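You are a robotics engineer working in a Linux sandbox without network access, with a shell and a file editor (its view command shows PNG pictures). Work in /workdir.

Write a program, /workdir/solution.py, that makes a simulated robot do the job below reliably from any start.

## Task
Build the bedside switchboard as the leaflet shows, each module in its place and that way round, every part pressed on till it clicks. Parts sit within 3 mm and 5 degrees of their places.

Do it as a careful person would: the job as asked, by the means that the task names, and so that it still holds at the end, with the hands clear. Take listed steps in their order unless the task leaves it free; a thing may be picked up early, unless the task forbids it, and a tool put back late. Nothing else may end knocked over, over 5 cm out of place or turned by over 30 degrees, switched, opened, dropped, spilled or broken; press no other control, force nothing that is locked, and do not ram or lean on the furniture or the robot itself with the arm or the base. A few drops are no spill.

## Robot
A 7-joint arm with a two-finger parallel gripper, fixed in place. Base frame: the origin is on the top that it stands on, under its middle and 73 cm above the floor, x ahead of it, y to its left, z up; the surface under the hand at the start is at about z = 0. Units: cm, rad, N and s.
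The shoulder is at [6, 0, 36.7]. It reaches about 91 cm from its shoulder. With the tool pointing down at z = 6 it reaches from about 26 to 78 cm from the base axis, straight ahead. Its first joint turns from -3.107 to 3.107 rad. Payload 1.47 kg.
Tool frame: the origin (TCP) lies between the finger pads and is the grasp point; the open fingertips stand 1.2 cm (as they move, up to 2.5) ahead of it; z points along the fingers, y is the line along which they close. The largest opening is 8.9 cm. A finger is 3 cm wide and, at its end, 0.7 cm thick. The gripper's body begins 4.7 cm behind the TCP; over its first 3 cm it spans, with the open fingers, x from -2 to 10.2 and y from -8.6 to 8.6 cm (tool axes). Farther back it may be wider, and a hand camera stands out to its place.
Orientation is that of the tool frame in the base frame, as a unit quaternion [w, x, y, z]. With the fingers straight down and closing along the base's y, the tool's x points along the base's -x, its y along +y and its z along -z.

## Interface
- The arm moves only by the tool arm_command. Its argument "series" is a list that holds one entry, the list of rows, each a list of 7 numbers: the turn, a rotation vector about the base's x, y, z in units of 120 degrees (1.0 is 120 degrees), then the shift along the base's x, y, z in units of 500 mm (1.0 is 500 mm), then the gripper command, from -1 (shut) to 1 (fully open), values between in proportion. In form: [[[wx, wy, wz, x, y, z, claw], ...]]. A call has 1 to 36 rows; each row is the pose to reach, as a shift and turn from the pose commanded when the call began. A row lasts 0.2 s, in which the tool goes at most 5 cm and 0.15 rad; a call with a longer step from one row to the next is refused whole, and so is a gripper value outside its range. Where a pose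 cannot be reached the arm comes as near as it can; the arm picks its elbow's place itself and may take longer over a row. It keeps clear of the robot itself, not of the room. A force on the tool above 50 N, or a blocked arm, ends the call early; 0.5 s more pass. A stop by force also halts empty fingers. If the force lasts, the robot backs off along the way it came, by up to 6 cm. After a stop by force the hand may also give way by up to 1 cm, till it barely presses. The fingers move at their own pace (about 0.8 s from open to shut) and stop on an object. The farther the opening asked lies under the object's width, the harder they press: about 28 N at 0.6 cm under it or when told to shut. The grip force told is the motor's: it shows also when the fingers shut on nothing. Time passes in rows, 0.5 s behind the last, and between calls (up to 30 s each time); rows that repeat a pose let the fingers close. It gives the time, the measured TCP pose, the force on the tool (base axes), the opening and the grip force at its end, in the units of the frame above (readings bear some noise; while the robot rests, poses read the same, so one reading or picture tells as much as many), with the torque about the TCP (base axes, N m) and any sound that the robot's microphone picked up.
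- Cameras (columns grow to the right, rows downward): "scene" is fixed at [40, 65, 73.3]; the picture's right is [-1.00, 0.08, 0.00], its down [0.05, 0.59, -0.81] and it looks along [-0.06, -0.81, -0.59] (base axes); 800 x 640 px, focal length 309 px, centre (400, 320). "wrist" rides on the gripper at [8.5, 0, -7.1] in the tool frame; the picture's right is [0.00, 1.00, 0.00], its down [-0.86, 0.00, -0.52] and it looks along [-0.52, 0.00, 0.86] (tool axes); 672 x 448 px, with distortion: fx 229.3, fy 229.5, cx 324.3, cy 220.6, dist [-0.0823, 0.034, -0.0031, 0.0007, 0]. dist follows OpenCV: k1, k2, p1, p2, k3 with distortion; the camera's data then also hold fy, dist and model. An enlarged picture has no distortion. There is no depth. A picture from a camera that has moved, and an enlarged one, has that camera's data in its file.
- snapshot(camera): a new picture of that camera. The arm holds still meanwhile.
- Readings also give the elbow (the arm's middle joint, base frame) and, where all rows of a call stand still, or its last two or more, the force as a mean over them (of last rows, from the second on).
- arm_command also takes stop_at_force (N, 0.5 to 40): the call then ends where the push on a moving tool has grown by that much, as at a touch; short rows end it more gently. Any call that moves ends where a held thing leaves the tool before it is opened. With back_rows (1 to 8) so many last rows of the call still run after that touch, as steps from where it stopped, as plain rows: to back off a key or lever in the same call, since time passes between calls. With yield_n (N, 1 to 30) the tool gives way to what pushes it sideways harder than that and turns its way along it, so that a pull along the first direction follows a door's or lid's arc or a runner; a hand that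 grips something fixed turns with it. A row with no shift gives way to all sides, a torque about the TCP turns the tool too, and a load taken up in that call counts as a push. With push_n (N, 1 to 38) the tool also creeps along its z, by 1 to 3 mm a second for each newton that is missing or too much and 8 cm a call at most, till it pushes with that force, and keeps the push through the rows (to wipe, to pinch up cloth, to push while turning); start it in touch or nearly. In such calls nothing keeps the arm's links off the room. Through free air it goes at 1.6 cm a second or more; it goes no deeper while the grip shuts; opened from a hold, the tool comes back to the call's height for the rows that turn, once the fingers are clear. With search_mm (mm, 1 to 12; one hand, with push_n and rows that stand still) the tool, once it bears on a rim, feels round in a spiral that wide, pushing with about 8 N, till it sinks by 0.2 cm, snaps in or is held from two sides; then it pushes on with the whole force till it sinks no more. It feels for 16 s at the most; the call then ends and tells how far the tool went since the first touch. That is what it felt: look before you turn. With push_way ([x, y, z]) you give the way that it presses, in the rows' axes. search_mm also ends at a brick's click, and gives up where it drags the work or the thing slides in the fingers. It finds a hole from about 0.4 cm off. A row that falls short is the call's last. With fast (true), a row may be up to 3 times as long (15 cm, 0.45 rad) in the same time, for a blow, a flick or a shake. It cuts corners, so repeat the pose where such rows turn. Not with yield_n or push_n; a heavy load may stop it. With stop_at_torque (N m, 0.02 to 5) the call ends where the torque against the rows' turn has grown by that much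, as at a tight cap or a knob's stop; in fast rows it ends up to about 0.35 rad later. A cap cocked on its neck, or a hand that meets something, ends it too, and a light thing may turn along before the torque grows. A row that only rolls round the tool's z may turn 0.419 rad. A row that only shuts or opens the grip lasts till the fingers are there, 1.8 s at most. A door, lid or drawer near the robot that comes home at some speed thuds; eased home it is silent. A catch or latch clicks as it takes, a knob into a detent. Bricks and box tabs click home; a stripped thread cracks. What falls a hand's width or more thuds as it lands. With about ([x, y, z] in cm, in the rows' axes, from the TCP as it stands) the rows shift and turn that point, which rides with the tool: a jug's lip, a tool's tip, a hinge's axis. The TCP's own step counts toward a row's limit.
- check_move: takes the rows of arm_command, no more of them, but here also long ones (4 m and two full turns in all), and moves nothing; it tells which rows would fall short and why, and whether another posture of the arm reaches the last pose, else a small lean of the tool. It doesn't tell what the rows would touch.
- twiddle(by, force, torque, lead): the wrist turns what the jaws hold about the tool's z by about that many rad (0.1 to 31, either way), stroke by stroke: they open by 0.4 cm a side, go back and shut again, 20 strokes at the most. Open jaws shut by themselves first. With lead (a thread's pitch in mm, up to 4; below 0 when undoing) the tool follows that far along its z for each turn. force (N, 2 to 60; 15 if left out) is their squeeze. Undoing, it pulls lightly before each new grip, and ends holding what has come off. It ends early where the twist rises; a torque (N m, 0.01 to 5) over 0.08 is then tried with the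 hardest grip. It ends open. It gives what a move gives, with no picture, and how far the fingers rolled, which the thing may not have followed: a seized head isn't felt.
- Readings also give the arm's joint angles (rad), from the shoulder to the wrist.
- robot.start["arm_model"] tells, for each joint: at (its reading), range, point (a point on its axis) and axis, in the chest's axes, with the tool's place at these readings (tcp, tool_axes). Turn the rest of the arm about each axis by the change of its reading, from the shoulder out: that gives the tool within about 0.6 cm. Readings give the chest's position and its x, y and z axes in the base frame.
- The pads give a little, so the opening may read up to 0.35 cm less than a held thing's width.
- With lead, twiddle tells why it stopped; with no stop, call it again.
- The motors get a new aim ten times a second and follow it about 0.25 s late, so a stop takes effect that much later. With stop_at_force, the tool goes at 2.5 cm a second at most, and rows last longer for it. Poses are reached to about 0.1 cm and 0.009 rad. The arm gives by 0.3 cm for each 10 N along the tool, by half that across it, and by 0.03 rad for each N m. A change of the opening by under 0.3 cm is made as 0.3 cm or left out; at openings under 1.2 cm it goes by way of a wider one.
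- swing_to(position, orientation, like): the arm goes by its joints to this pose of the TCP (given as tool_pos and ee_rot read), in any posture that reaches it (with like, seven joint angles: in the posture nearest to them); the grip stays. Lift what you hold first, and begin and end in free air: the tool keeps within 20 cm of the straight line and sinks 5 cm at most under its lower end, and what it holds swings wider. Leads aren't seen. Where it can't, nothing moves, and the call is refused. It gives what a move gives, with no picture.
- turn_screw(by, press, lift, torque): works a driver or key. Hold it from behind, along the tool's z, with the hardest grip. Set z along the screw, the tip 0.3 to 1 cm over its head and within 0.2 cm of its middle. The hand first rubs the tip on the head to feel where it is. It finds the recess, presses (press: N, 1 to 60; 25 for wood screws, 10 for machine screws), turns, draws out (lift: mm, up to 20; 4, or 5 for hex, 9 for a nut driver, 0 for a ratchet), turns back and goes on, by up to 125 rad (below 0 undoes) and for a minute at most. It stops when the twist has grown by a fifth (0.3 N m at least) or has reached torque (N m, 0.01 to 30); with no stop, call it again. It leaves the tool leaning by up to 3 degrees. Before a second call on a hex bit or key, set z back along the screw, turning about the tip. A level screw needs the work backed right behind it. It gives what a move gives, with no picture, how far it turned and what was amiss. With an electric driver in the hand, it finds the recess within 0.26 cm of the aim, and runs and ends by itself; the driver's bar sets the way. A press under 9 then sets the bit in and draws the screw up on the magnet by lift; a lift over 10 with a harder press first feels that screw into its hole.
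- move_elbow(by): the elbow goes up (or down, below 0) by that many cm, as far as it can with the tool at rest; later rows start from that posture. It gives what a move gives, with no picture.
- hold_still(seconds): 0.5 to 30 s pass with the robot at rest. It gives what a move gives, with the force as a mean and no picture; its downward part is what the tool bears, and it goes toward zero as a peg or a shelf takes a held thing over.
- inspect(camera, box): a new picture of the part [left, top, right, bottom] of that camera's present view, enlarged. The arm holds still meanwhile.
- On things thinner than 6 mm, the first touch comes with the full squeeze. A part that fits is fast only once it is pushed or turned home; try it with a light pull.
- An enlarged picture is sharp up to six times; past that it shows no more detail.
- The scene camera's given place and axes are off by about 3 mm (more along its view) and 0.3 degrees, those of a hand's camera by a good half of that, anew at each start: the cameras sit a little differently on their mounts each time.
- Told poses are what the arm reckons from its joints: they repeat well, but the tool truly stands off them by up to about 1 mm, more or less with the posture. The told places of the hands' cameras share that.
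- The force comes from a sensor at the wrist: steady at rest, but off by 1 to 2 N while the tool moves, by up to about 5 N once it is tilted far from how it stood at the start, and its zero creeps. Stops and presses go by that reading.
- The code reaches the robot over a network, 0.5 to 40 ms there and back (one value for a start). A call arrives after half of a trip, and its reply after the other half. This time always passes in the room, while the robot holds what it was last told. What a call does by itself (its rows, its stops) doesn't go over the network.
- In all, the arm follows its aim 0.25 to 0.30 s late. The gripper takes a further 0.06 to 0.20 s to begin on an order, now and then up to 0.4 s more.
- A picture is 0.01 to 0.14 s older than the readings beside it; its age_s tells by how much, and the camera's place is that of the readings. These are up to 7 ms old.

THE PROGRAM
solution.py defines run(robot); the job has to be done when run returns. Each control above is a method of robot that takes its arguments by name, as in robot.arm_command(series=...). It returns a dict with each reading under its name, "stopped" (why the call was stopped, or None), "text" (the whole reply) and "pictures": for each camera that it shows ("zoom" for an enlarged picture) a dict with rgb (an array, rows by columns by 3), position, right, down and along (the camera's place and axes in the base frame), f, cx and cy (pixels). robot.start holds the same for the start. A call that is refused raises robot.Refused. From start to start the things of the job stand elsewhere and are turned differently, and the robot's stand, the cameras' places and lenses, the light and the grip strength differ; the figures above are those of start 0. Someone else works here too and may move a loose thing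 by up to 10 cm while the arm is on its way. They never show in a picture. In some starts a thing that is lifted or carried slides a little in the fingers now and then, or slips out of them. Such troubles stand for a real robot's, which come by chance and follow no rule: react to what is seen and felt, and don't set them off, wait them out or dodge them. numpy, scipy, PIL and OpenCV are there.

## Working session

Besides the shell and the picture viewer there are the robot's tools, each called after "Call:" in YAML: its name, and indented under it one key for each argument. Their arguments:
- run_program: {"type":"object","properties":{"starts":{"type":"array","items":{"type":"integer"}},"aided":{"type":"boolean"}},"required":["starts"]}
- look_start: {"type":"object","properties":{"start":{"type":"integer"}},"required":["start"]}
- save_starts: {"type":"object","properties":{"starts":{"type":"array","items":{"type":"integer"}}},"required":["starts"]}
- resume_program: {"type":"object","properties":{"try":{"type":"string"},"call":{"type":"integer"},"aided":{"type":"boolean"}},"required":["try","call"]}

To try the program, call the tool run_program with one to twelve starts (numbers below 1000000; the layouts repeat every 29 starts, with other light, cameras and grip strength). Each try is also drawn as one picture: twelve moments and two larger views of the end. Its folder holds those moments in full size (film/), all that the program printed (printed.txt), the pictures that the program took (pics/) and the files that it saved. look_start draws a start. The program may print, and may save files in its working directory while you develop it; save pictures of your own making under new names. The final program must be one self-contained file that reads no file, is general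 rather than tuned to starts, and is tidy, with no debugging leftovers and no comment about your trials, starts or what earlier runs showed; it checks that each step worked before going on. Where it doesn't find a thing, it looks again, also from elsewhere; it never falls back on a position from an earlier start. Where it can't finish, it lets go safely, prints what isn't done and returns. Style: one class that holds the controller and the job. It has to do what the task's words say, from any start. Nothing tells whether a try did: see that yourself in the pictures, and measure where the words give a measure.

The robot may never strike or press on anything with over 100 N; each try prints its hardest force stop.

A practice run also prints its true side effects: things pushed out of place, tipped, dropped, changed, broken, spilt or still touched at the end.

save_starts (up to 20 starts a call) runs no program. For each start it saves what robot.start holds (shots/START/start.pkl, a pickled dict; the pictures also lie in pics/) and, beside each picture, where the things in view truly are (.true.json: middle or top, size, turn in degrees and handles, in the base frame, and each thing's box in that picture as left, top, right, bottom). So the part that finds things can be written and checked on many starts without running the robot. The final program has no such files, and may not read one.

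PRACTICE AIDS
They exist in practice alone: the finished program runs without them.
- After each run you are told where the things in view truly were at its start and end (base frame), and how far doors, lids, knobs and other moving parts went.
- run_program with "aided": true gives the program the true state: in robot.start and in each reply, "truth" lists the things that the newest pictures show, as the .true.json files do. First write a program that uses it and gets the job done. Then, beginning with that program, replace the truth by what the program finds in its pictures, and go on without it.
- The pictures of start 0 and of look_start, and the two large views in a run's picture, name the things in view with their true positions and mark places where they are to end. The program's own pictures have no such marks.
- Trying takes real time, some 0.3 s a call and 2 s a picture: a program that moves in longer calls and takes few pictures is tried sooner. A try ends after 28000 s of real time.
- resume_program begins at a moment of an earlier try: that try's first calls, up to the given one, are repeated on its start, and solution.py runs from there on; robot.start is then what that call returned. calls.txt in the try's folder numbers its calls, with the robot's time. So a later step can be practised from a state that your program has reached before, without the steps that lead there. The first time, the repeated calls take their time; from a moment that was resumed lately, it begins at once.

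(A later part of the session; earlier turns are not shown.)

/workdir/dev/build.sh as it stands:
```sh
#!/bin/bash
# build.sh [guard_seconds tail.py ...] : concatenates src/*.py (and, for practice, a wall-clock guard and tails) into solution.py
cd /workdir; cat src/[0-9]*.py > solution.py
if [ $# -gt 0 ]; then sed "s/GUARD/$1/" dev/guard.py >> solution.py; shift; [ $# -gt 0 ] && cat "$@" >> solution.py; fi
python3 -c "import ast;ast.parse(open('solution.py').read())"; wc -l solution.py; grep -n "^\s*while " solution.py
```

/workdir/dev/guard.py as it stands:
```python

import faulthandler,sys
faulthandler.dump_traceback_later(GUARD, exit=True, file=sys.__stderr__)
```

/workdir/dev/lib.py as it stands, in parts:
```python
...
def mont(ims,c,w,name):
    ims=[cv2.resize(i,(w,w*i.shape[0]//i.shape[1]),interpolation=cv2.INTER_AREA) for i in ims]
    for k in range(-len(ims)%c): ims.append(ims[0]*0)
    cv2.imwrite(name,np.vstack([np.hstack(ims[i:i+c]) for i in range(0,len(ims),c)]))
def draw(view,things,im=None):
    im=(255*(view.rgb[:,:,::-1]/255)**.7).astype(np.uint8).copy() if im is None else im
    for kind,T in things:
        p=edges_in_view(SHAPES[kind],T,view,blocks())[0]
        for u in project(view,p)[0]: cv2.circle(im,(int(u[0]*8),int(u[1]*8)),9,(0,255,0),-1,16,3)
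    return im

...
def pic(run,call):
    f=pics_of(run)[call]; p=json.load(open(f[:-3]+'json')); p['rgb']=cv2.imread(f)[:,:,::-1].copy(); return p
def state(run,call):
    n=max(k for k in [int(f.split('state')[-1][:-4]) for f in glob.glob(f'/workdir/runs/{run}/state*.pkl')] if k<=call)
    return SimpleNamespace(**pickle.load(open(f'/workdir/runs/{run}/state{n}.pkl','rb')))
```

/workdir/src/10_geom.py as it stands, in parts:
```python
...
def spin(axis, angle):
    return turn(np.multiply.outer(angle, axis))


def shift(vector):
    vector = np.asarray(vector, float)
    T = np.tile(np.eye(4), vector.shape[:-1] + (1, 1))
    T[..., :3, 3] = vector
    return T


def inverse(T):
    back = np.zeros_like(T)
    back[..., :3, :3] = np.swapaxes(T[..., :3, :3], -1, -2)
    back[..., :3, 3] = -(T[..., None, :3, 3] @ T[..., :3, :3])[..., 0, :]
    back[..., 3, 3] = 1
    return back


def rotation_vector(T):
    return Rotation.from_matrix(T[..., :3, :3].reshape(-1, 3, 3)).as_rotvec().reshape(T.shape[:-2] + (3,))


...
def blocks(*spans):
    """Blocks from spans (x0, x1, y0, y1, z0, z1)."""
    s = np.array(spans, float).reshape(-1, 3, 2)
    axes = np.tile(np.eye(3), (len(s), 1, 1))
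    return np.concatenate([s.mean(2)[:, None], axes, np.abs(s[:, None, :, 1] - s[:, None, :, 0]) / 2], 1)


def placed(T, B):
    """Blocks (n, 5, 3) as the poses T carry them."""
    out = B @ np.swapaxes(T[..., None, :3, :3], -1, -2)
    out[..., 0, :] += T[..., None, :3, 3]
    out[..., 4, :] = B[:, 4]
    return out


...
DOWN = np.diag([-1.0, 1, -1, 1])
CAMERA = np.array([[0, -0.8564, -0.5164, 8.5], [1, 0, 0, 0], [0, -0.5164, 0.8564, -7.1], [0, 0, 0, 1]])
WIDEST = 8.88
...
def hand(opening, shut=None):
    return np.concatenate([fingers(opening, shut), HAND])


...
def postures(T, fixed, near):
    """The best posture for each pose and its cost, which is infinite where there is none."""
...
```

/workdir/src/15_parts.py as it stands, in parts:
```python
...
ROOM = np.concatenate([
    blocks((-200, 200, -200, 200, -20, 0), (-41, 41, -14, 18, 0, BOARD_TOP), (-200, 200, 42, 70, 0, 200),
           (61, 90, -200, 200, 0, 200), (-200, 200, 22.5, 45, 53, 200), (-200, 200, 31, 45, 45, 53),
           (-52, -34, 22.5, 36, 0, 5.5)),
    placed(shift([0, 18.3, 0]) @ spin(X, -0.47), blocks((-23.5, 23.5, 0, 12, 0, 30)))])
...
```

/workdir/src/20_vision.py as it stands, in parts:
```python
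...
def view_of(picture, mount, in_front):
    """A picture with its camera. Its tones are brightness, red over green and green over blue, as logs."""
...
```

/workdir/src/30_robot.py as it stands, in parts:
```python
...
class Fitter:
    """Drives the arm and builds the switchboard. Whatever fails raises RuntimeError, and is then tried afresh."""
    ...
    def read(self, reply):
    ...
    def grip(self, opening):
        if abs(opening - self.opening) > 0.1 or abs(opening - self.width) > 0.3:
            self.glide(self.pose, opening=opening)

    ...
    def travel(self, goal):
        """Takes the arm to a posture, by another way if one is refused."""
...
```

View /workdir/runs/019_start2/film.png

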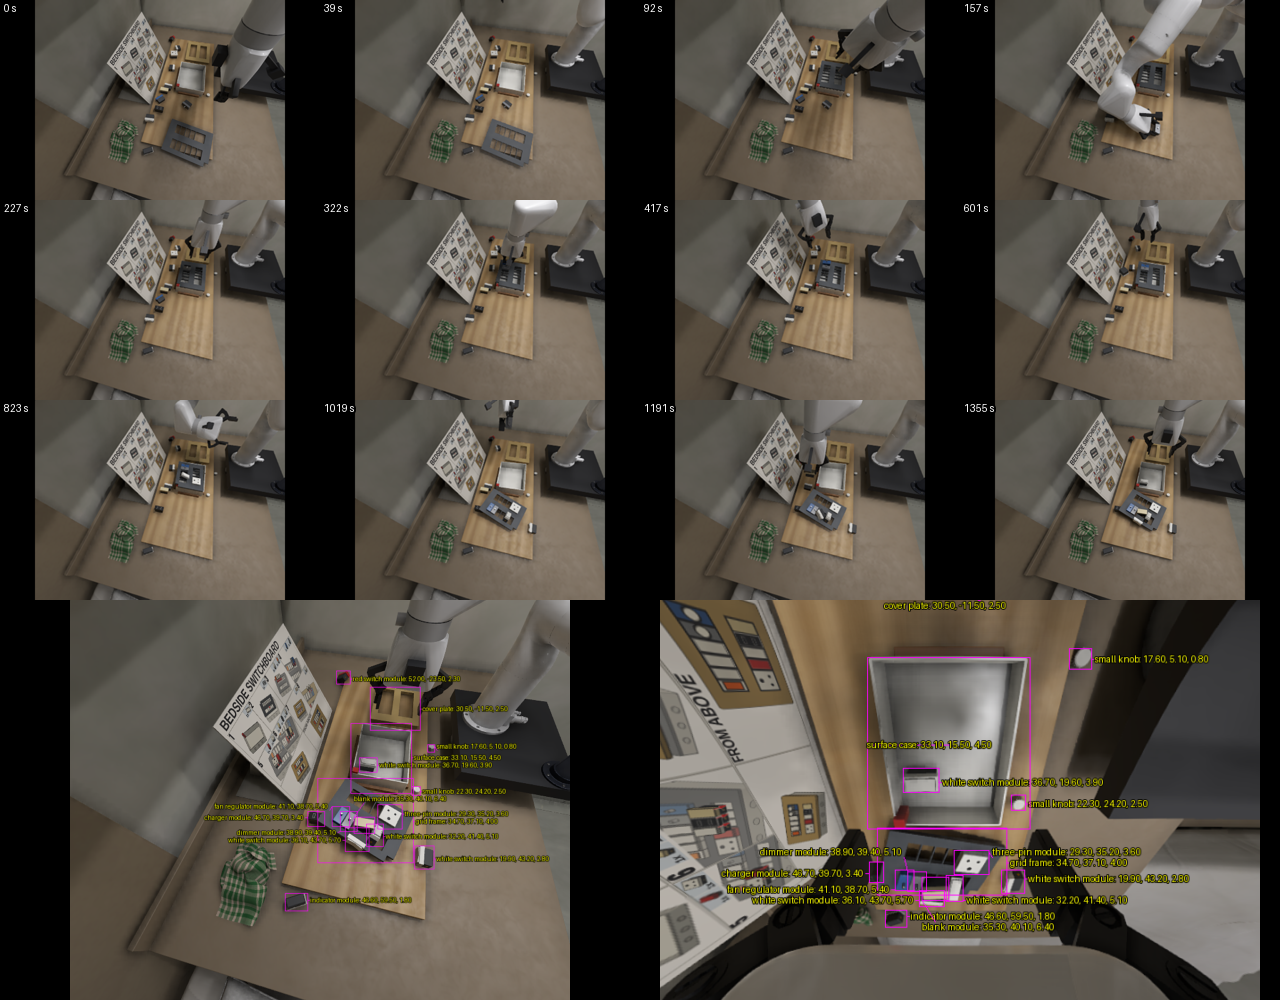

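```bash
cd /workdir; awk '/^== step 2 fan call 155/,/^== step 3 socket call 277/' runs/019_start2/log.txt | grep -v -E "photo|travel<look|confirm.*True|stock|missing" | cut -c1-175 | head -80
```

```text
== step 2 fan call 155 cpu 72
156 277.0 grip<view_from_above<search_work  [ 6.24  3.47 15.49] w 8.88 F [0.2 0.2 0.1]   
157 278.0 <genexpr><travel<view_from_above  [ 0.02  0.04 21.  ] w 8.88 F [ 0.5 -0.3  0.2]   
   on work ['fan [6.03 3.6  8.87] up 1.00 m 0.51']
   FOUND fan [6.03 3.6  8.87] up 1.00 m 0.51 err [ 0.11 -0.01  0.46] tilt 3/10 yaw 88/90.0
167 304.6 grip<pick<do_step  [18.93  5.94 17.12] w 5.88 F [ 0.7 -0.1 -0.7]   
168 306.7 <genexpr><travel<pick  [ 6.88  3.96 17.08] w 5.88 F [-0.1  0.1  0.3]   
170 309.3 pick<do_step {'stop_at_force': 6} [ 6.57  3.69 12.03] w 5.88 F [-0.1 -0.3 -0.2]   
171 311.0 pick<do_step  [ 6.56  3.63 12.07] w 4.52 F [-0.7  0.1  0.4]   
172 312.4 withdraw<pick<do_step  [ 6.58  3.64 16.53] w 4.52 F [0.1 0.  0. ]  HEARD pop 
173 313.2 <genexpr><travel<hover  [ 6.24  3.49 15.43] w 4.52 F [-0.1  0.  -0.2]   
   hold fan [ 0.21 -0.05  0.58] [-0.    0.18  0.  ] err [-0.03 -0.01 -0.11] tilt 10/9 yaw -90/91.0
175 315.6 set_in<do_step {'stop_at_force': 4} [ 5.49  3.51 13.19] w 4.52 F [-0.1 -0.1  0.8]   STOP stopped in row 7: the force on the tool changed by as much as was asked; the
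176 322.3 push<set_in<do_step {'push_n': 8, 'search_mm': 4} [ 5.35  3.78 12.95] w 3.23 F [-2.8 -0.1  6. ]   STOP stopped in row 3: the held thing left the tool; the commanded 
!!  the fan slipped out of the fingers
177 323.6 withdraw<recover  [ 4.46  3.76 17.85] w 3.68 F [0.1 0.  0.5]   
== step 2 fan call 177 cpu 90
178 325.0 grip<view_from_above<search_work  [ 4.45  3.78 17.87] w 8.88 F [ 0.1 -0.2  0.3]   
179 326.1 <genexpr><travel<view_from_above  [ 0.02 -0.02 20.97] w 8.88 F [0.2 0.  0.3]   
   on work []
235 405.9 <genexpr><travel<view_from_above  [ 0.01 -0.08 21.  ] w 8.88 F [-0.4 -0.1  0.3]   
   on work ['fan [5.75 4.82 8.77] up 0.99 m 0.54']
245 430.8 grip<pick<do_step  [ 4.6  10.47 23.37] w 5.88 F [ 0.1 -0.1  0.6]   
246 432.5 <genexpr><travel<pick  [ 5.59  5.51 16.98] w 5.88 F [-0.1  0.1  0.4]   
248 435.2 pick<do_step {'stop_at_force': 6} [ 5.97  4.55 12.01] w 5.88 F [-0.1  0.3  0.3]   
249 436.9 pick<do_step  [ 5.97  4.56 12.04] w 4.48 F [ 0.  -0.1  0.7]   
250 438.2 withdraw<pick<do_step  [ 5.95  4.58 16.54] w 4.48 F [-0.1 -0.1 -0.2]   
251 439.2 <genexpr><travel<hover  [ 6.3   3.48 15.44] w 4.48 F [ 0.   0.2 -0.3]   
   hold fan [ 0.03  0.02 -0.1 ] [-0.    0.01  0.  ] err [ 0.09  0.07 -0.09] tilt 0/1 yaw -90/90.0
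253 441.6 set_in<do_step {'stop_at_force': 4} [ 6.27  3.46 12.19] w 4.48 F [0.  0.2 0.4]   STOP stopped in row 7: the force on the tool changed by as much as was asked; the co
254 458.8 push<set_in<do_step {'push_n': 8, 'search_mm': 4} [ 5.87  3.23 11.65] w 4.48 F [-2.4 -4.4 10.7]   
255 475.5 push<set_in<do_step {'push_n': 8, 'search_mm': 4} [ 6.12  3.19 11.6 ] w 4.52 F [1.9 4.2 5.4]   
256 492.3 push<set_in<do_step {'push_n': 8, 'search_mm': 4} [ 5.91  3.81 11.68] w 4.52 F [-1.5  1.9  6.5]   
257 494.0 set_in<do_step  [ 6.39  3.41 15.19] w 4.52 F [-0.2  0.  -0.3]   
   hold fan [-0.07 -0.03 -0.04] [-0. -0. -0.] err [ 0.05  0.13 -0.11] tilt 1/1 yaw -90/90.0
259 496.5 set_in<do_step {'stop_at_force': 4} [ 6.35  3.45 12.02] w 4.52 F [0.3 0.2 0.2]   STOP stopped in row 7: the force on the tool changed by as much as was asked; the co
260 513.7 push<set_in<do_step {'push_n': 8, 'search_mm': 5} [ 6.33  3.88 11.63] w 4.52 F [-1.3 -0.6 12.3]   
261 529.0 push<set_in<do_step {'push_n': 8, 'search_mm': 5} [ 5.65  4.7  11.64] w 4.48 F [-1.6  1.5  7. ]   
262 536.7 push<set_in<do_step {'push_n': 8, 'search_mm': 5} [ 5.31  4.99 10.48] w 4.48 F [0.1 0.2 1.6]   STOP stopped in row 3: it sank and bears again, or is held from two si
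263 538.4 push<set_in<do_step {'push_n': 25, 'yield_n': 2} [5.32 4.97 9.79] w 4.48 F [-4.3  0.2 20.9]  HEARD snap 
264 539.2 do_step  [5.32 4.85 9.82] w 4.48 F [0.8 0.1 6. ]   
265 540.8 let_go<do_step  [5.32 4.85 9.82] w 5.28 F [0.  0.3 0.1]   
266 541.7 do_step  [ 5.4   4.61 12.58] w 5.28 F [ 0.   0.1 -0.2]   
== step 3 socket call 266 cpu 126
267 543.1 grip<view_from_above<check_work  [ 5.41  4.6  12.56] w 8.88 F [-0.1  0.  -0.3]   
268 544.3 <genexpr><travel<view_from_above  [ 0.   -0.02 21.01] w 8.88 F [-0.1  0.1  0.2]   
270 548.6 <genexpr><travel<view_from_above  [ 0.   -0.   20.98] w 8.88 F [ 0.  -0.3 -0.2]   
   seat [1.28 0.82 0.  ] 0.0454 err [ 1.85  0.91 -0.03] tilt 0/0 yaw -87/-90.0
272 550.0 grip<pick<do_step  [ 0.   -0.   20.98] w 5.88 F [ 0.3 -0.1 -0.1]   
273 552.5 <genexpr><travel<pick  [19.28 13.56 11.56] w 5.88 F [ 0.2 -0.2  0.1]   
275 555.1 pick<do_step {'stop_at_force': 6} [19.16 13.65  6.58] w 5.88 F [ 0.3  0.2 -0.1]   
276 556.8 pick<do_step  [19.23 13.58  6.6 ] w 4.48 F [0.1 0.1 0.3]   
277 558.2 withdraw<pick<do_step  [19.18 13.63 11.08] w 3.64 F [0.3 0.1 0.1]   STOP stopped in row 4: the held thing left the tool; the commanded pose is now the measured one
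!!  the socket slipped out of the fingers
== step 3 socket call 277 cpu 126
```

```bash
cd /workdir; grep -E "^==|^!!|DROP|FOUND|on work \['|CHECK|REFUSED|   hold|   seat" runs/019_start5/log.txt | cut -c1-200 | head -50
```

```text
== step 0 grid call 39 cpu 37
   seat [-0.03 -1.8  -0.  ] 0.0008 err [ 0.09 -0.65  0.12] tilt 0/0 yaw -180/180.0
DROP grid [-4.15  1.72 12.64]
!!  the grid slipped out of the fingers
== step 0 grid call 64 cpu 47
   FOUND grid [-3.87  1.28  6.85] up 1.00 m 0.69 err [ 0.09  0.07 -0.25] tilt 3/4 yaw 167/167.0
   FOUND dimmer [-16.37  -2.48   2.77] up 0.04 m 0.79 err [ 0.13  0.19 -0.  ] tilt 87/87 yaw -107/74.0
DROP grid [-3.85  1.16 11.1 ]
!!  the grid slipped out of the fingers
== step 0 grid call 80 cpu 72
   FOUND grid [-4.06  1.57  7.18] up 1.00 m 0.79 err [ 0.08  0.08 -0.02] tilt 3/3 yaw 168/167.0
   hold grid [ 0.03  0.02 -0.05] [-0.  0. -0.] err [0.06 0.17 0.02] tilt 0/0 yaw -180/-180.0
== step 1 dimmer call 104 cpu 95
   seat [ 0.02  0.01 -0.  ] 0.0009 err [ 0.11 -0.65  0.12] tilt 0/0 yaw -180/-180.0
DROP dimmer [ 2.05  4.58 12.43]
!!  the dimmer slipped out of the fingers
== step 1 dimmer call 131 cpu 96
   on work ['dimmer [0.32 1.9  8.37] up 0.04 m 0.70']
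   FOUND dimmer [0.32 1.9  8.37] up 0.04 m 0.70 err [ 0.09  0.01 -0.01] tilt 88/87 yaw 161/-15.0
   hold dimmer [-0.09  0.07 -0.06] [ 0.  0. -0.] err [ 0.03 -0.02  0.07] tilt 0/0 yaw -180/0.0
== step 2 fan call 171 cpu 115
   seat [0. 0. 0.] 0.0 err [ 0.01 -0.65  0.12] tilt 0/0 yaw -180/-180.0
!!  the fingers missed the fan
== step 2 fan call 181 cpu 116
   FOUND fan [-14.75  14.69   2.77] up 0.04 m 0.73 err [ 0.13  0.16 -0.  ] tilt 87/87 yaw -148/-147.0
DROP fan [ 5.67  5.27 12.31]
!!  the fan slipped out of the fingers
== step 2 fan call 215 cpu 118
   FOUND knob [-10.79 -23.89   0.75] up 1.00 m 0.60 err [ 0.04  0.07 -0.05] tilt 0/0 yaw 22/-115.0
!!  the fan is not to be found
== step 2 fan call 326 cpu 169
   on work ['fan [-5.95  5.06  6.89] up 0.99 m 0.65']
!!  the fan is no longer where it was
== step 2 fan call 340 cpu 185
!!  the fan is not to be found
== step 2 fan call 446 cpu 236
!!  the fan is not to be found
== step 2 fan call 493 cpu 260
   on work ['fan [-5.49  5.43  8.98] up 0.99 m 0.56']
!!  the fan is no longer where it was
== step 2 fan call 506 cpu 276
!!  the fan is not to be found
== step 2 fan call 613 cpu 331
   on work ['fan [-5.83  5.51  8.32] up 0.98 m 0.54']
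!!  the fan is no longer where it was
== step 2 fan call 626 cpu 348
   on work ['fan [-5.65  5.55  8.67] up 0.97 m 0.54']
!!  the fan is no longer where it was
```

```bash
cd /workdir/dev; rm -f /tmp/*.jpg; cat >> lib.py <<'EOF'

def views_after(run,call,tag='views_of<search_work',n=4):
    """overview + close views of the first search_work after a call"""
    L=[l.split() for l in open(f'/workdir/runs/{run}/log.txt') if l.split()[1:2]==['photo']]
    L=[(int(l[0]),l[2]) for l in L if int(l[0])>call]; S=state(run,call); V=[]
    for c,t in L[:n+1]:
        if t in(tag,'view_from_above<search_work'):
            p=pic(run,c); T=view_of(p,np.eye(4),blocks()).told@inverse(CAMERA); v=view_of(p,S.mount,placed(T,hand(8.88)[:-2])); v.rgb=p['rgb']; V.append(v)
        else: break
    return S,V
EOF
cat > /tmp/a.py <<'EOF'
from lib import *
ims=[]
for run,c in (('019_start2',155),('019_start2',376),('019_start5',215),('019_start5',326)):
    S,V=views_after(run,c); print(run,c,len(V))
    ims+=[draw(v,[]) for v in (V+[V[0]]*4)[:4]]
mont(ims,4,420,'/tmp/a.jpg')
EOF
python3 -c "exec(open('/tmp/a.py').read())" 2>&1 | tail -13; awk '/^== step 2 fan call 215/,/^== step 2 fan call 326/' ../runs/019_start5/log.txt | head -8 | cut -c1-150
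```

```text
019_start2 155 5
019_start2 376 5
019_start5 215 5
019_start5 326 5
== step 2 fan call 215 cpu 118
216 396.2 grip<view_from_above<search_work  [ 6.25  5.3  15.52] w 8.88 F [0.  0.4 0. ]   
217 398.0 <genexpr><travel<view_from_above  [-0.01  0.01 20.97] w 8.88 F [ 0.1  0.5 -0.3]   
218 photo view_from_above<search_work [209, 48, 438, 269]
219 399.8 <genexpr><travel<look  [ 8.95  1.88 23.72] w 8.88 F [-0.4  0.1  0.2]   
220 photo views_of<search_work [247, 88, 405, 249]
221 402.5 <genexpr><travel<look  [ 3.32  9.59 23.73] w 8.88 F [ 0.   0.4 -0.4]   
222 photo views_of<search_work [245, 89, 403, 225]
```

View /tmp/a.jpg

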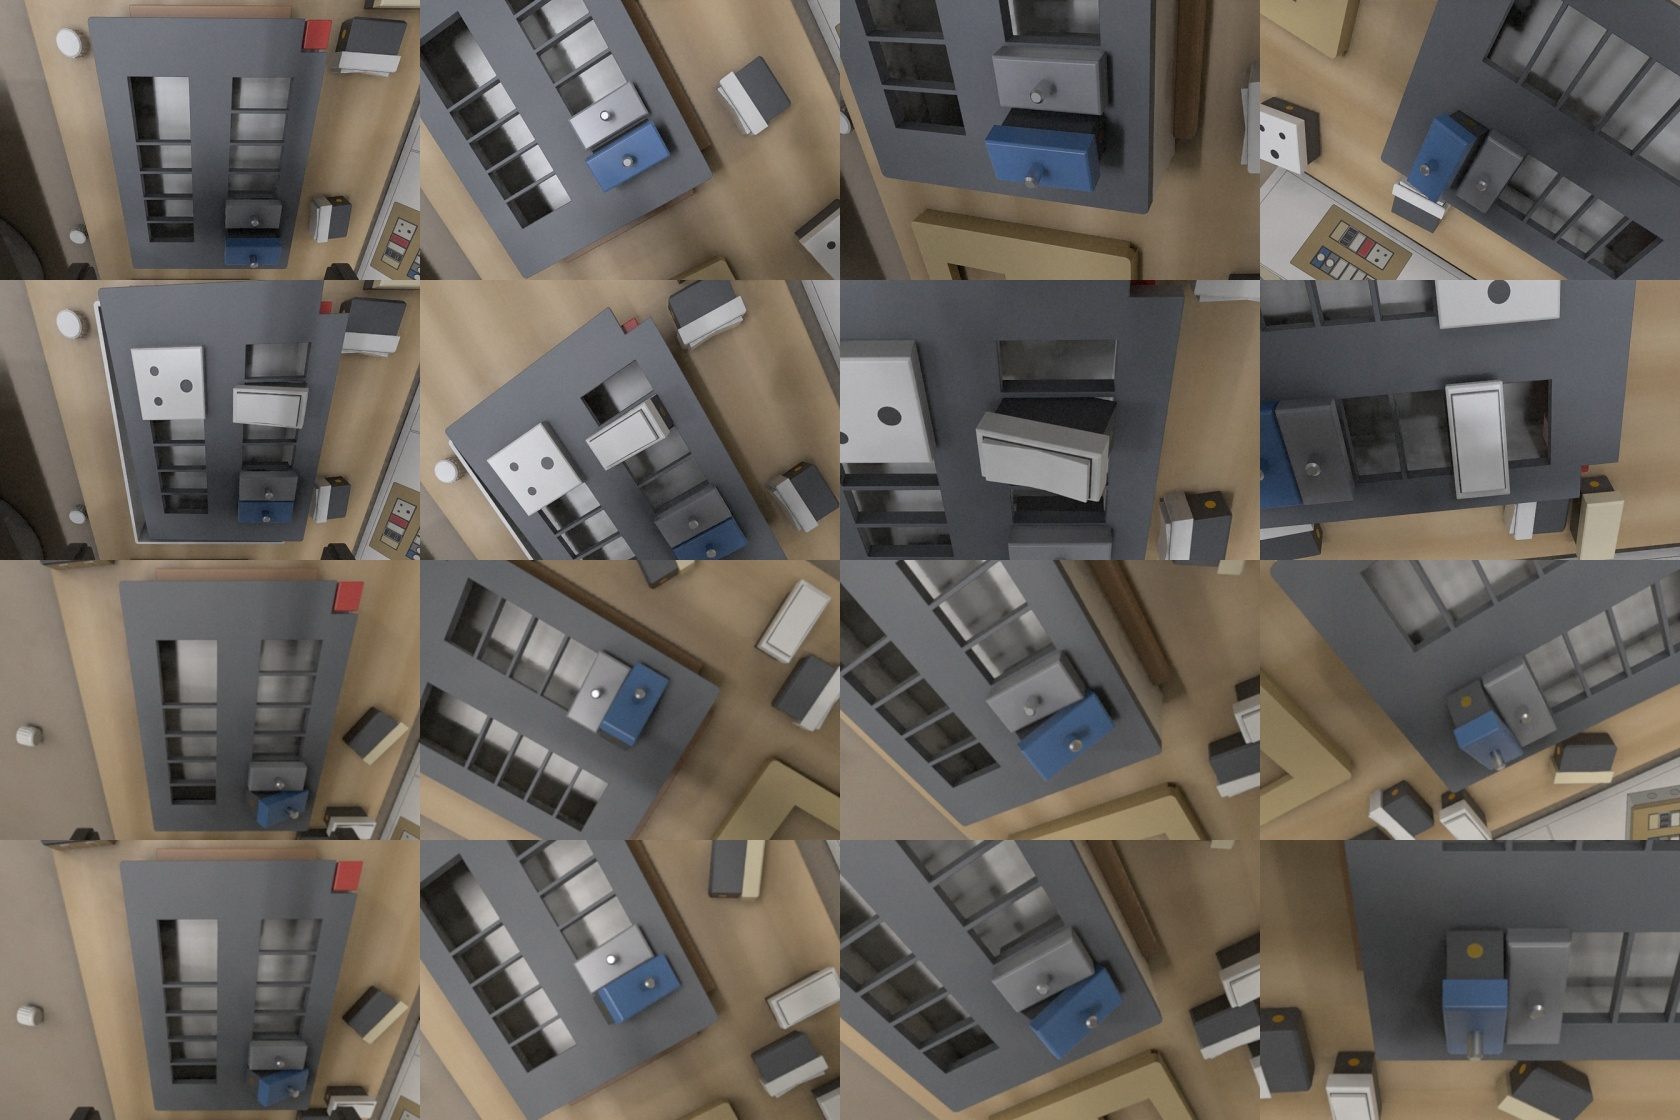

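```bash
cd /workdir; awk '/^== step 0 grid call 55/,/^== step 1 dimmer call 68/' runs/019_start2/log.txt | grep -E "press_home" | cut -c1-150; grep -h "HEARD" runs/01[579]*/log.txt | sed 's/.*HEARD//; s/STOP.*//' | sort | uniq -c; grep -H "HEARD pop" runs/01[579]*/log.txt | cut -c1-170;  for n in 1 9; do echo "-- $n"; grep -E "^!!|DROP|FOUND|on work \['|CHECK|REFUSED" runs/019_start$n/log.txt | cut -c1-190 | head -42; done
```

```text
64 124.0 grip<press_home<do_step  [ 5.85 11.82 35.28] w 0.0 F [-0.1  0.   0.3]   
66 128.6 press_home<do_step {'stop_at_force': 5} [-0.02  0.07  9.86] w 0.0 F [0.5 0.1 1.1]   
67 130.7 push<press_home<do_step {'push_n': 36, 'yield_n': 2} [-0.05  0.13  9.73] w 0.0 F [-3.3 -1.3 37.3]  HEARD snap 
68 131.7 press_home<do_step  [ 0.33 -0.61 12.22] w 0.0 F [ 0.  -0.1  0.1]   
      1  pop 
    111  snap 
      2  thud 
runs/019_start2/log.txt:172 312.4 withdraw<pick<do_step  [ 6.58  3.64 16.53] w 4.52 F [0.1 0.  0. ]  HEARD pop 
-- 1
   swing_to <genexpr><travel<look REFUSED it found no way there; nothing moved [-0.01  0.29 -0.    2.08 -0.55  1.45  1.71] [-1.33 -0.78 -0.    2.82  0.28  1.13  2.64]
   CHECK every row is in reach
   swing_to <genexpr><travel<look REFUSED it found no way there; nothing moved [-0.67 -0.25 -0.01  2.45 -0.13  1.29  2.18] [-1.33 -0.78 -0.    2.82  0.28  1.13  2.64]
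   CHECK every row is in reach
   swing_to <genexpr><travel<look REFUSED it found no way there; nothing moved [-1.   -0.52 -0.    2.64  0.08  1.21  2.41] [-1.33 -0.78 -0.    2.82  0.28  1.13  2.64]
   CHECK every row is in reach
   swing_to <genexpr><travel<look REFUSED it found no way there; nothing moved [-1.18 -0.65  0.    2.73  0.19  1.17  2.52] [-1.33 -0.78 -0.    2.82  0.28  1.13  2.64]
   CHECK every row is in reach
   swing_to <genexpr><travel<look REFUSED it found no way there; nothing moved [-1.23 -0.46  0.    2.19  0.26  1.39  2.83] [-1.33 -0.78 -0.    2.82  0.28  1.13  2.64]
   CHECK every row is in reach
   swing_to <genexpr><travel<look REFUSED it found no way there; nothing moved [-1.28 -0.62 -0.    2.51  0.27  1.26  2.74] [-1.33 -0.78 -0.    2.82  0.28  1.13  2.64]
   CHECK every row is in reach
   swing_to <genexpr><travel<look REFUSED it found no way there; nothing moved [-1.28 -0.62 -0.    2.51  0.27  1.26  2.74] [-1.3  -0.7  -0.    2.67  0.27  1.19  2.69]
   CHECK every row is in reach
   swing_to <genexpr><travel<look REFUSED it found no way there; nothing moved [-1.28 -0.62 -0.    2.51  0.27  1.26  2.74] [-1.29 -0.66 -0.    2.59  0.27  1.23  2.72]
   CHECK every row is in reach
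   swing_to <genexpr><travel<look REFUSED it found no way there; nothing moved [-1.28 -0.62 -0.    2.51  0.27  1.26  2.74] [-1.58 -0.66 -0.    2.79  0.44  1.19  2.81]
   CHECK every row is in reach
   swing_to <genexpr><travel<look REFUSED it found no way there; nothing moved [-1.28 -0.62 -0.    2.51  0.27  1.26  2.74] [-1.43 -0.64 -0.    2.65  0.35  1.23  2.78]
   CHECK every row is in reach
   swing_to <genexpr><travel<look REFUSED it found no way there; nothing moved [-1.34 -0.64 -0.01  2.58  0.3   1.24  2.77] [-1.43 -0.64 -0.    2.65  0.35  1.23  2.78]
   CHECK every row is in reach
   swing_to <genexpr><travel<look REFUSED it found no way there; nothing moved [-1.34 -0.64 -0.01  2.58  0.3   1.24  2.77] [-1.39 -0.64 -0.    2.62  0.33  1.23  2.77]
   CHECK every row is in reach
   swing_to <genexpr><travel<look REFUSED it found no way there; nothing moved [-1.34 -0.64 -0.01  2.58  0.3   1.24  2.77] [-1.36 -0.65 -0.01  2.42  0.29  1.41  2.81]
   CHECK every row is in reach
   swing_to <genexpr><travel<look REFUSED it found no way there; nothing moved [-1.34 -0.64 -0.01  2.58  0.3   1.24  2.77] [-1.35 -0.65 -0.01  2.5   0.3   1.32  2.79]
   CHECK every row is in reach
   swing_to <genexpr><travel<look REFUSED it found no way there; nothing moved [-1.34 -0.64 -0.01  2.58  0.3   1.24  2.77] [-1.35 -0.64 -0.01  2.54  0.3   1.28  2.78]
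   CHECK every row is in reach
   swing_to <genexpr><travel<look REFUSED it found no way there; nothing moved [-1.34 -0.64 -0.01  2.58  0.3   1.24  2.77] [-1.35 -0.64 -0.01  2.56  0.3   1.26  2.77]
   CHECK every row is in reach
   swing_to <genexpr><travel<look REFUSED it found no way there; nothing moved [-1.34 -0.64 -0.01  2.58  0.3   1.24  2.77] [-1.36 -0.65 -0.01  2.42  0.29  1.41  2.81]
   CHECK every row is in reach
   swing_to <genexpr><travel<look REFUSED it found no way there; nothing moved [-1.34 -0.64 -0.01  2.58  0.3   1.24  2.77] [-1.35 -0.65 -0.01  2.5   0.3   1.32  2.79]
   CHECK every row is in reach
   swing_to <genexpr><travel<look REFUSED it found no way there; nothing moved [-1.34 -0.64 -0.01  2.58  0.3   1.24  2.77] [-1.35 -0.64 -0.01  2.54  0.3   1.28  2.78]
   CHECK every row is in reach
   swing_to <genexpr><travel<look REFUSED it found no way there; nothing moved [-1.34 -0.64 -0.01  2.58  0.3   1.24  2.77] [-1.35 -0.64 -0.01  2.56  0.3   1.26  2.77]
   CHECK every row is in reach
DROP grid [-9.96 -1.18 14.51]
!!  the grid slipped out of the fingers
-- 9
DROP grid [-5.96  2.72 12.7 ]
!!  the grid slipped out of the fingers
   FOUND grid [-6.87  2.87  7.04] up 1.00 m 0.81 err [-0.   -0.05 -0.16] tilt 4/4 yaw -51/-51.0
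   FOUND dimmer [-14.06   6.71   2.77] up 0.04 m 0.76 err [ 0.11 -0.08 -0.  ] tilt 87/87 yaw -15/165.0
   FOUND red [33.08 20.64  1.95] up -1.00 m 0.63 err [-0.08 -0.11  0.  ] tilt 180/180 yaw -117/63.0
DROP grid [-6.87  2.68 11.52]
!!  the grid slipped out of the fingers
   FOUND grid [-7.15  3.04  7.07] up 1.00 m 0.84 err [ 0.02 -0.02 -0.13] tilt 4/4 yaw -52/-52.0
   FOUND dimmer [-14.14   6.67   2.77] up 0.04 m 0.77 err [ 0.03 -0.04 -0.  ] tilt 87/87 yaw -15/165.0
   swing_to <genexpr><travel<put REFUSED it found no way there; nothing moved [ 1.42  0.61  0.04  1.82 -0.13  1.41  1.51] [ 1.96  0.94  0.    1.55 -0.51  1.47  2.77]
   CHECK every row is in reach
   swing_to <genexpr><travel<put REFUSED it found no way there; nothing moved [ 1.7   0.78  0.01  1.69 -0.31  1.43  2.13] [ 1.96  0.94  0.    1.55 -0.51  1.47  2.77]
   CHECK every row is in reach
   swing_to <genexpr><travel<put REFUSED it found no way there; nothing moved [ 1.84  0.86  0.    1.62 -0.41  1.45  2.45] [ 1.96  0.94  0.    1.55 -0.51  1.47  2.77]
   CHECK every row is in reach
   swing_to <genexpr><travel<put REFUSED it found no way there; nothing moved [ 1.84  0.86  0.    1.62 -0.41  1.45  2.45] [ 1.9   0.9   0.    1.59 -0.46  1.46  2.61]
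   CHECK every row is in reach
   swing_to <genexpr><travel<put REFUSED it found no way there; nothing moved [ 1.72  0.94 -0.01  1.42 -0.72  1.17  2.44] [ 2.13  1.09  0.01  1.34 -0.73  1.56  3.  ]
   CHECK every row is in reach
   swing_to <genexpr><travel<put REFUSED it found no way there; nothing moved [ 1.72  0.94 -0.01  1.42 -0.72  1.17  2.44] [ 1.93  1.01 -0.    1.38 -0.73  1.36  2.72]
   CHECK every row is in reach
   swing_to <genexpr><travel<put REFUSED it found no way there; nothing moved [ 1.83  0.98 -0.02  1.4  -0.71  1.26  2.58] [ 1.93  1.01 -0.    1.38 -0.73  1.36  2.72]
   CHECK every row is in reach
   swing_to <genexpr><travel<put REFUSED it found no way there; nothing moved [ 1.83  0.98 -0.02  1.4  -0.71  1.26  2.58] [ 1.88  0.99 -0.01  1.39 -0.72  1.31  2.65]
   CHECK every row is in reach
   swing_to <genexpr><travel<put REFUSED it found no way there; nothing moved [ 1.83  0.99 -0.01  1.5  -0.69  1.22  2.48] [ 2.13  1.09  0.01  1.34 -0.73  1.56  3.  ]
   CHECK every row is in reach
   swing_to <genexpr><travel<put REFUSED it found no way there; nothing moved [ 1.83  0.99 -0.01  1.5  -0.69  1.22  2.48] [ 1.98  1.04 -0.    1.42 -0.71  1.39  2.74]
   CHECK every row is in reach
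   swing_to <genexpr><travel<put REFUSED it found no way there; nothing moved [ 1.83  0.99 -0.01  1.5  -0.69  1.22  2.48] [ 1.91  1.02 -0.01  1.46 -0.7   1.31  2.61]
   CHECK every row is in reach
   swing_to <genexpr><travel<put REFUSED it found no way there; nothing moved [ 1.83  0.99 -0.01  1.5  -0.69  1.22  2.48] [ 1.87  1.   -0.01  1.48 -0.7   1.26  2.54]
   CHECK every row is in reach
!!  the arm finds no way
DROP dimmer [ 7.95  0.68 13.1 ]
!!  the dimmer slipped out of the fingers
   on work ['dimmer [5.73 4.16 8.31] up 0.05 m 0.66']
   FOUND dimmer [5.73 4.16 8.31] up 0.05 m 0.66 err [-0.07 -0.04 -0.07] tilt 87/87 yaw 123/125.0
DROP fan [ 1.64  6.67 13.7 ]
!!  the fan slipped out of the fingers
   on work ['fan [-1.19  7.    8.32] up 0.05 m 0.73']
   FOUND fan [-1.19  7.    8.32] up 0.05 m 0.73 err [ 0.02 -0.05 -0.05] tilt 87/87 yaw 134/-50.0
```

```bash
cd /workdir; echo 1; grep -E "^!!|DROP|FOUND|on work \['" runs/019_start1/log.txt | cut -c1-150 | head -36; echo 9; grep -E "^!!|DROP|FOUND|on work \['" runs/019_start9/log.txt | cut -c1-150 | sed -n '18,42p'; grep -c REFUSED runs/019_start*/log.txt
```

```text
1
DROP grid [-9.96 -1.18 14.51]
!!  the grid slipped out of the fingers
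   FOUND grid [-11.23  -1.75   6.63] up 0.92 m 0.48 err [-0.12 -0.18  0.43] tilt 23/22 yaw -137/-140.0
!!  the grid is no longer where it was
   FOUND grid [-11.54  -1.88   6.34] up 0.91 m 0.65 err [0.01 0.13 0.14] tilt 24/22 yaw -140/-140.0
DROP grid [-11.57  -1.85  10.81]
!!  the grid slipped out of the fingers
   FOUND grid [-11.31  -1.83   6.64] up 0.91 m 0.51 err [ 0.18 -0.07  0.44] tilt 25/22 yaw -137/-139.0
!!  the grid slipped out of the fingers
   FOUND grid [-11.56  -2.59   6.14] up 0.93 m 0.74 err [-0.08  0.05  0.04] tilt 22/22 yaw -135/-135.0
   FOUND knob [ -5.91 -11.21   2.45] up 1.00 m 0.83 err [-0.07  0.14 -0.05] tilt 0/0 yaw 1/26.0
DROP dimmer [ 0.22 12.31 12.03]
!!  the dimmer slipped out of the fingers
   FOUND dimmer [ 0.23 12.19  3.35] up 1.00 m 0.82 err [-0.06  0.05 -0.05] tilt 0/0 yaw -135/-135.0
DROP fan [-1.19 -0.13 13.53]
!!  the fan slipped out of the fingers
   on work ['fan [-1.12 -0.    8.92] up 1.00 m 0.82']
   FOUND fan [-1.12 -0.    8.92] up 1.00 m 0.82 err [-0.03  0.04 -0.08] tilt 1/0 yaw 66/-114.0
DROP socket [ 2.12  2.73 14.36]
!!  the socket slipped out of the fingers
   on work ['socket [-4.4  -0.45  8.94] up -1.00 m 0.71']
   FOUND socket [-4.4  -0.45  8.94] up -1.00 m 0.71 err [-0.03  0.06 -0.06] tilt 178/180 yaw -28/152.0
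DROP switch [-7.91  2.04 13.96]
!!  the switch slipped out of the fingers
   on work ['switch [-5.09  2.76  8.36] up 0.06 m 0.76']
   FOUND switch [-5.09  2.76  8.36] up 0.06 m 0.76 err [-0.05  0.06 -0.04] tilt 87/87 yaw 61/-122.0
DROP cover [14.88  2.08 14.1 ]
!!  the cover slipped out of the fingers
   FOUND cover [14.    2.45  6.38] up 0.93 m 0.88 err [-0.08  0.1  -0.12] tilt 22/22 yaw 43/-137.0
DROP cover [ 3.1   0.93 14.57]
!!  the cover slipped out of the fingers
   FOUND cover [3.   0.48 8.6 ] up 1.00 m 0.85 err [ 0.    0.08 -0.1 ] tilt 3/3 yaw -136/-136.0
DROP knob [ 4.44  0.48 12.83]
!!  the knob slipped out of the fingers
   on work ['knob [4.58 0.28 9.02] up 1.00 m 0.70']
   FOUND knob [4.58 0.28 9.02] up 1.00 m 0.70 err [-0.06  0.09 -0.08] tilt 3/0 yaw -1/147.0
9
   FOUND fan [-1.19  7.    8.32] up 0.05 m 0.73 err [ 0.02 -0.05 -0.05] tilt 87/87 yaw 134/-50.0
DROP socket [-3.22 -2.15 13.04]
!!  the socket slipped out of the fingers
   on work ['socket [-3.2  -1.92  8.9 ] up 1.00 m 0.72']
   FOUND socket [-3.2  -1.92  8.9 ] up 1.00 m 0.72 err [ 0.   -0.03 -0.1 ] tilt 1/0 yaw -46/-46.0
DROP switch [-3.44  3.5  12.29]
!!  the switch slipped out of the fingers
   on work ['switch [-3.48  3.42  8.31] up 1.00 m 0.72']
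   FOUND switch [-3.48  3.42  8.31] up 1.00 m 0.72 err [-0.02 -0.04 -0.04] tilt 5/3 yaw -45/-45.0
DROP cover [17.92  0.88 14.36]
!!  the cover slipped out of the fingers
   FOUND cover [17.68 -0.33  5.62] up 0.96 m 0.85 err [ 0.   -0.06 -0.08] tilt 16/16 yaw -39/-39.0
DROP cover [ 6.66  0.94 16.25]
!!  the cover slipped out of the fingers
   FOUND cover [11.89  0.81  6.87] up 0.91 m 0.82 err [ 0.01 -0.06 -0.13] tilt 25/25 yaw -43/-43.0
DROP knob [ 4.51 -3.44 12.9 ]
!!  the knob slipped out of the fingers
   FOUND knob [-19.06 -15.32   0.9 ] up -0.00 m 0.67 err [0.02 0.   0.  ] tilt 90/87 yaw -132/145.0
   FOUND knob [-19.05 -15.26   0.9 ] up 0.00 m 0.66 err [0.07 0.05 0.  ] tilt 90/87 yaw 51/145.0
   FOUND knob [-19.07 -15.28   0.9 ] up -0.00 m 0.67 err [0.04 0.05 0.  ] tilt 90/87 yaw -132/145.0
   FOUND knob [-19.07 -15.32   0.9 ] up -0.00 m 0.67 err [0.01 0.01 0.  ] tilt 90/87 yaw -133/145.0
   FOUND knob [-19.05 -15.22   0.9 ] up 0.00 m 0.70 err [0.1  0.07 0.  ] tilt 90/87 yaw 45/145.0
   FOUND knob [-19.   -15.23   0.9 ] up -0.00 m 0.68 err [0.12 0.03 0.  ] tilt 90/87 yaw -133/145.0
   FOUND knob [-19.05 -15.32   0.9 ] up -0.00 m 0.67 err [0.03 0.   0.  ] tilt 90/87 yaw -131/145.0
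   FOUND knob [-19.07 -15.32   0.9 ] up -0.00 m 0.70 err [0.01 0.02 0.  ] tilt 90/87 yaw -129/145.0
runs/019_start1/log.txt:32
runs/019_start2/log.txt:2
runs/019_start5/log.txt:0
runs/019_start9/log.txt:12
```

```bash
cd /workdir; grep -n -A1 "rake" runs/019_start9/log.txt | grep -v "^--" | cut -c1-210 | head -24; grep -n -B6 "the knob slipped" runs/019_start1/log.txt | tail -8 | cut -c1-170
```

```text
751:526 890.4 grip<rake<rearrange  [33.25  7.95 29.35] w 0.0 F [-0.2 -0.3 -0.2]   
752:527 895.1 <genexpr><travel<rake  [-13.37  -9.3   17.61] w 0.0 F [-0.1 -0.6 -0.3]   
753:528 896.5 <genexpr><travel<rake  [-16.3  -15.35   6.6 ] w 0.0 F [-0.2 -0.7 -0.1]   
754:529 897.2 rake<rearrange<<genexpr> {'stop_at_force': 6} [-16.53 -15.39   6.44] w 0.0 F [-0.1 -0.7  0. ]   
755:530 900.4 rake<rearrange<<genexpr> {'stop_at_force': 8} [-13.47 -15.36   3.9 ] w 0.0 F [-0.6 -0.2 -0.4]   
756:531 902.6 withdraw<rake<rearrange  [ -9.27 -15.37   6.66] w 0.0 F [-0.8 -1.  -0.3]   
757-532 904.1 grip<view_from_above<search_work  [ -9.32 -15.32   6.64] w 8.88 F [ 0.  -0.6 -0.2]   
828:582 969.0 grip<rake<rearrange  [42.41 -5.68 27.62] w 0.0 F [-0.1 -0.3 -0.3]   
829:583 972.6 <genexpr><travel<rake  [ 1.91 -5.53 17.59] w 0.0 F [-0.6 -0.7 -0.2]   
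830:584 974.2 <genexpr><travel<rake  [-10.45 -15.31  10.37] w 0.0 F [-0.3 -0.3 -0.4]   
831:585 975.2 <genexpr><travel<rake  [-16.26 -15.32   6.6 ] w 0.0 F [-0.5 -0.9 -0.2]   
832:586 975.9 rake<rearrange<<genexpr> {'stop_at_force': 6} [-16.69 -15.34   6.43] w 0.0 F [-0.3 -0.7 -0.2]   
833:587 978.9 rake<rearrange<<genexpr> {'stop_at_force': 8} [-13.44 -15.29   3.88] w 0.0 F [ 0.  -0.2 -0.3]   
834:588 980.3 withdraw<rake<rearrange  [ -9.23 -15.32   6.66] w 0.0 F [ 0.1 -0.6 -0.4]   
835-589 981.9 grip<view_from_above<search_work  [ -9.21 -15.31   6.66] w 8.88 F [ 0.  -0.7 -0.5]   
905:638 1040.3 grip<rake<rearrange  [35.14  6.45 29.69] w 0.0 F [ 0.2 -0.4  0.5]   
906:639 1043.0 <genexpr><travel<rake  [-11.08  -9.2   19.79] w 0.0 F [ 0.3 -0.5  0. ]   
907:640 1044.2 <genexpr><travel<rake  [-14.19 -14.69   8.78] w 0.0 F [ 0.2 -0.7 -0.4]   
908:641 1046.8 rake<rearrange<<genexpr> {'stop_at_force': 6} [-18.35 -14.66   6.07] w 0.0 F [ 0.1 -0.6  0.1]   
909:642 1051.4 rake<rearrange<<genexpr> {'stop_at_force': 8} [-11.94 -17.38   6.05] w 0.0 F [-0.1 -0.4  0.2]   
910:643 1052.8 withdraw<rake<rearrange  [ -7.7  -17.41   8.79] w 0.0 F [-0.3 -0.6 -0.1]   
911-644 1054.5 grip<view_from_above<search_work  [ -7.7  -17.41   8.79] w 8.88 F [-0.3 -0.5  0. ]   
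981:693 1106.8 grip<rake<rearrange  [36.74  4.6  29.77] w 0.0 F [ 0.3 -0.6 -0.2]   
982:694 1110.7 <genexpr><travel<rake  [ 0.44 -5.37 17.81] w 0.0 F [-0.3 -0.2 -0.5]   
--
671-480 827.9 pick<do_step  [ -5.83 -11.12   4.74] w 1.87 F [-0.1 -0.3 -0.2]   
672-481 829.2 withdraw<pick<do_step  [ -5.83 -11.16   9.22] w 1.87 F [ 0.1 -0.2  0. ]   
673-482 830.5 <genexpr><travel<hover  [ -4.64 -11.86  20.29] w 1.87 F [-0.2 -0.1  0. ]   
674-483 831.8 <genexpr><travel<hover  [ 0.44 -2.33 16.86] w 1.87 F [-0.2  0.7  0.2] dq 0.13  
675-DROP knob [ 0.37 -2.33 14.57]
676-484 833.0 hover<set_in<do_step  [ 0.44 -2.32 16.88] w 3.4 F [-0.1  0.6  0.2]   
677:!!  the knob slipped out of the fingers
```

View /workdir/runs/019_start9/film.png

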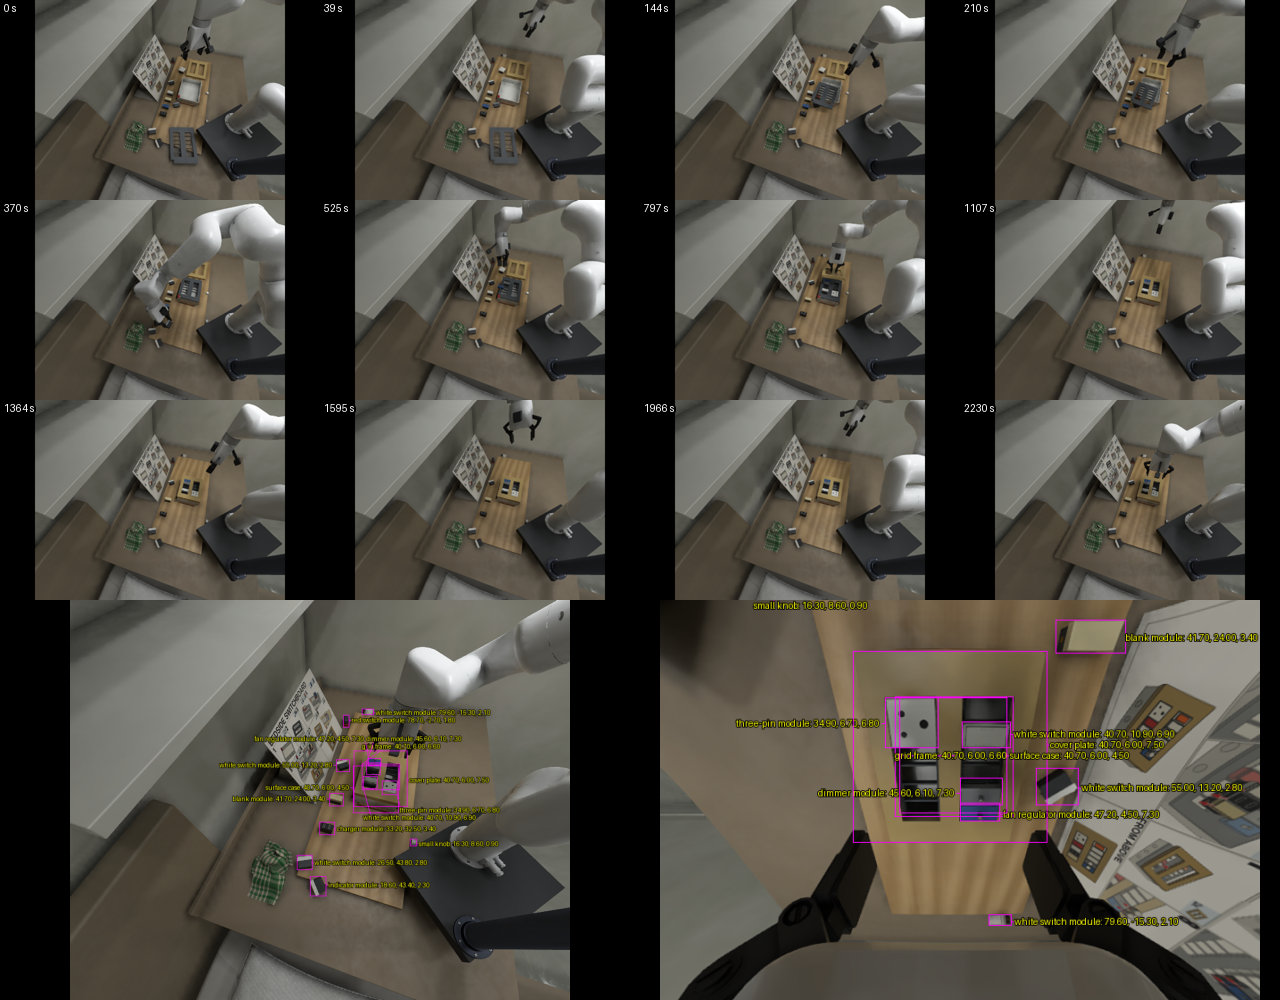

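```bash
cd /workdir; grep -E "^(529|530) " runs/019_start9/calls.txt; awk '/^== step 10 charger/,/^== step 11/' runs/017_start7/log.txt | sed -n '5,16p' | cut -c1-140; cat > dev/x_keep.py <<'EOF'

import pickle
def run(robot):
    np.set_printoptions(suppress=True,precision=2,linewidth=200)
    f=Fitter(robot); log=[]; rng=np.random.default_rng(1)
    S=shift([40.7,6,0])@spin(Z,np.radians(-45)); f.room=np.concatenate([placed(S,ROOM),placed(S,blocks((-55,55,-30,30,0,8)))])
    for roll in (0,1.2,-1.2,2.4,-2.4):
        T0=shift([27,3,17])@spin(Y,0.5)@DOWN@spin(Z,np.pi+roll)
        q,c=postures(T0[None],f.room,f.joints)
        if not np.isfinite(c[0]): print('no',roll); continue
        try: f.travel(q[0])
        except RuntimeError as e: print(e); continue
        for k in range(36):
            opening=[0,3.2,6][k//12]
            if k%12==0: f.grip(opening)
            R=spin(Z,rng.uniform(-.7,.7))@spin(Y,rng.uniform(.3,1.0))@DOWN@spin(Z,np.pi+roll+rng.uniform(-.5,.5))
            a=np.array([27,rng.uniform(-6,12),rng.uniform(3.0,7) if k%3 else rng.uniform(7,13)])
            P=shift(a-np.arange(35)[:,None]*0.45*X)@R
            rows=np.hstack([rotation_vector(P@inverse(f.pose))/np.radians(120),(P-f.pose)[:,:3,3]/50,np.full((35,1),2*opening/WIDEST-1)])
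            try: t=robot.check_move(series=[rows.tolist()])['text']
            except robot.Refused as e: t='REFUSED '+str(e)
            log.append((f.joints,opening,P,t))
    pickle.dump(log,open('log.pkl','wb'))
    for l in log[:3]: print(l[3][:500])
EOF
dev/build.sh 1200 dev/x_keep.py
```

```text
529 897.2 s arm_command
530 900.4 s arm_command
   seat [0. 0. 0.] 0.0 err [0.81 0.08 0.04] tilt 0/0 yaw -90/-90.0
459 739.0 grip<pick<rearrange  [ 0.06  0.03 20.98] w 4.07 F [0.  0.5 0.4]   
460 741.0 travel<pick<rearrange  [-8.57 -3.77 20.45] w 4.07 F [0.4 0.9 0.1]   
461 742.9 travel<pick<rearrange  [-16.53 -13.62   8.98] w 4.07 F [0.5 0.5 0.1]   
462 photo pick<rearrange [261, 149, 387, 257]
   confirm charger [-18.45 -15.99   1.99] up -0.10 m 0.77 moved [ 0.04 -0.07  0.  ] True err [-0.02 -0.06 -0.01] tilt 96/99 yaw 169/180.0
463 745.5 pick<rearrange<<genexpr> {'stop_at_force': 6} [-17.85 -15.29   4.51] w 4.07 F [0.2 0.8 0.2]   
464 747.3 pick<rearrange<<genexpr>  [-17.85 -15.29   4.52] w 3.35 F [0.3 0.7 0.6]   
465 748.7 withdraw<pick<rearrange  [-17.86 -15.34   9.04] w 3.35 F [ 0.4  1.1 -0.1]   
466 750.9 travel<put<rearrange  [-33.24   7.66   8.4 ] w 3.31 F [ 0.1  0.3 -0.2]   
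467 754.4 put<rearrange<<genexpr> {'stop_at_force': 3} [-29.69   7.7    4.98] w 3.31 F [0.1 1.1 0.3]   STOP stopped in row 11: the force on 
468 755.4 let_go<put<rearrange  [-29.69   7.7    4.97] w 4.54 F [-0.1  0.8  0. ]   
1772 solution.py
```

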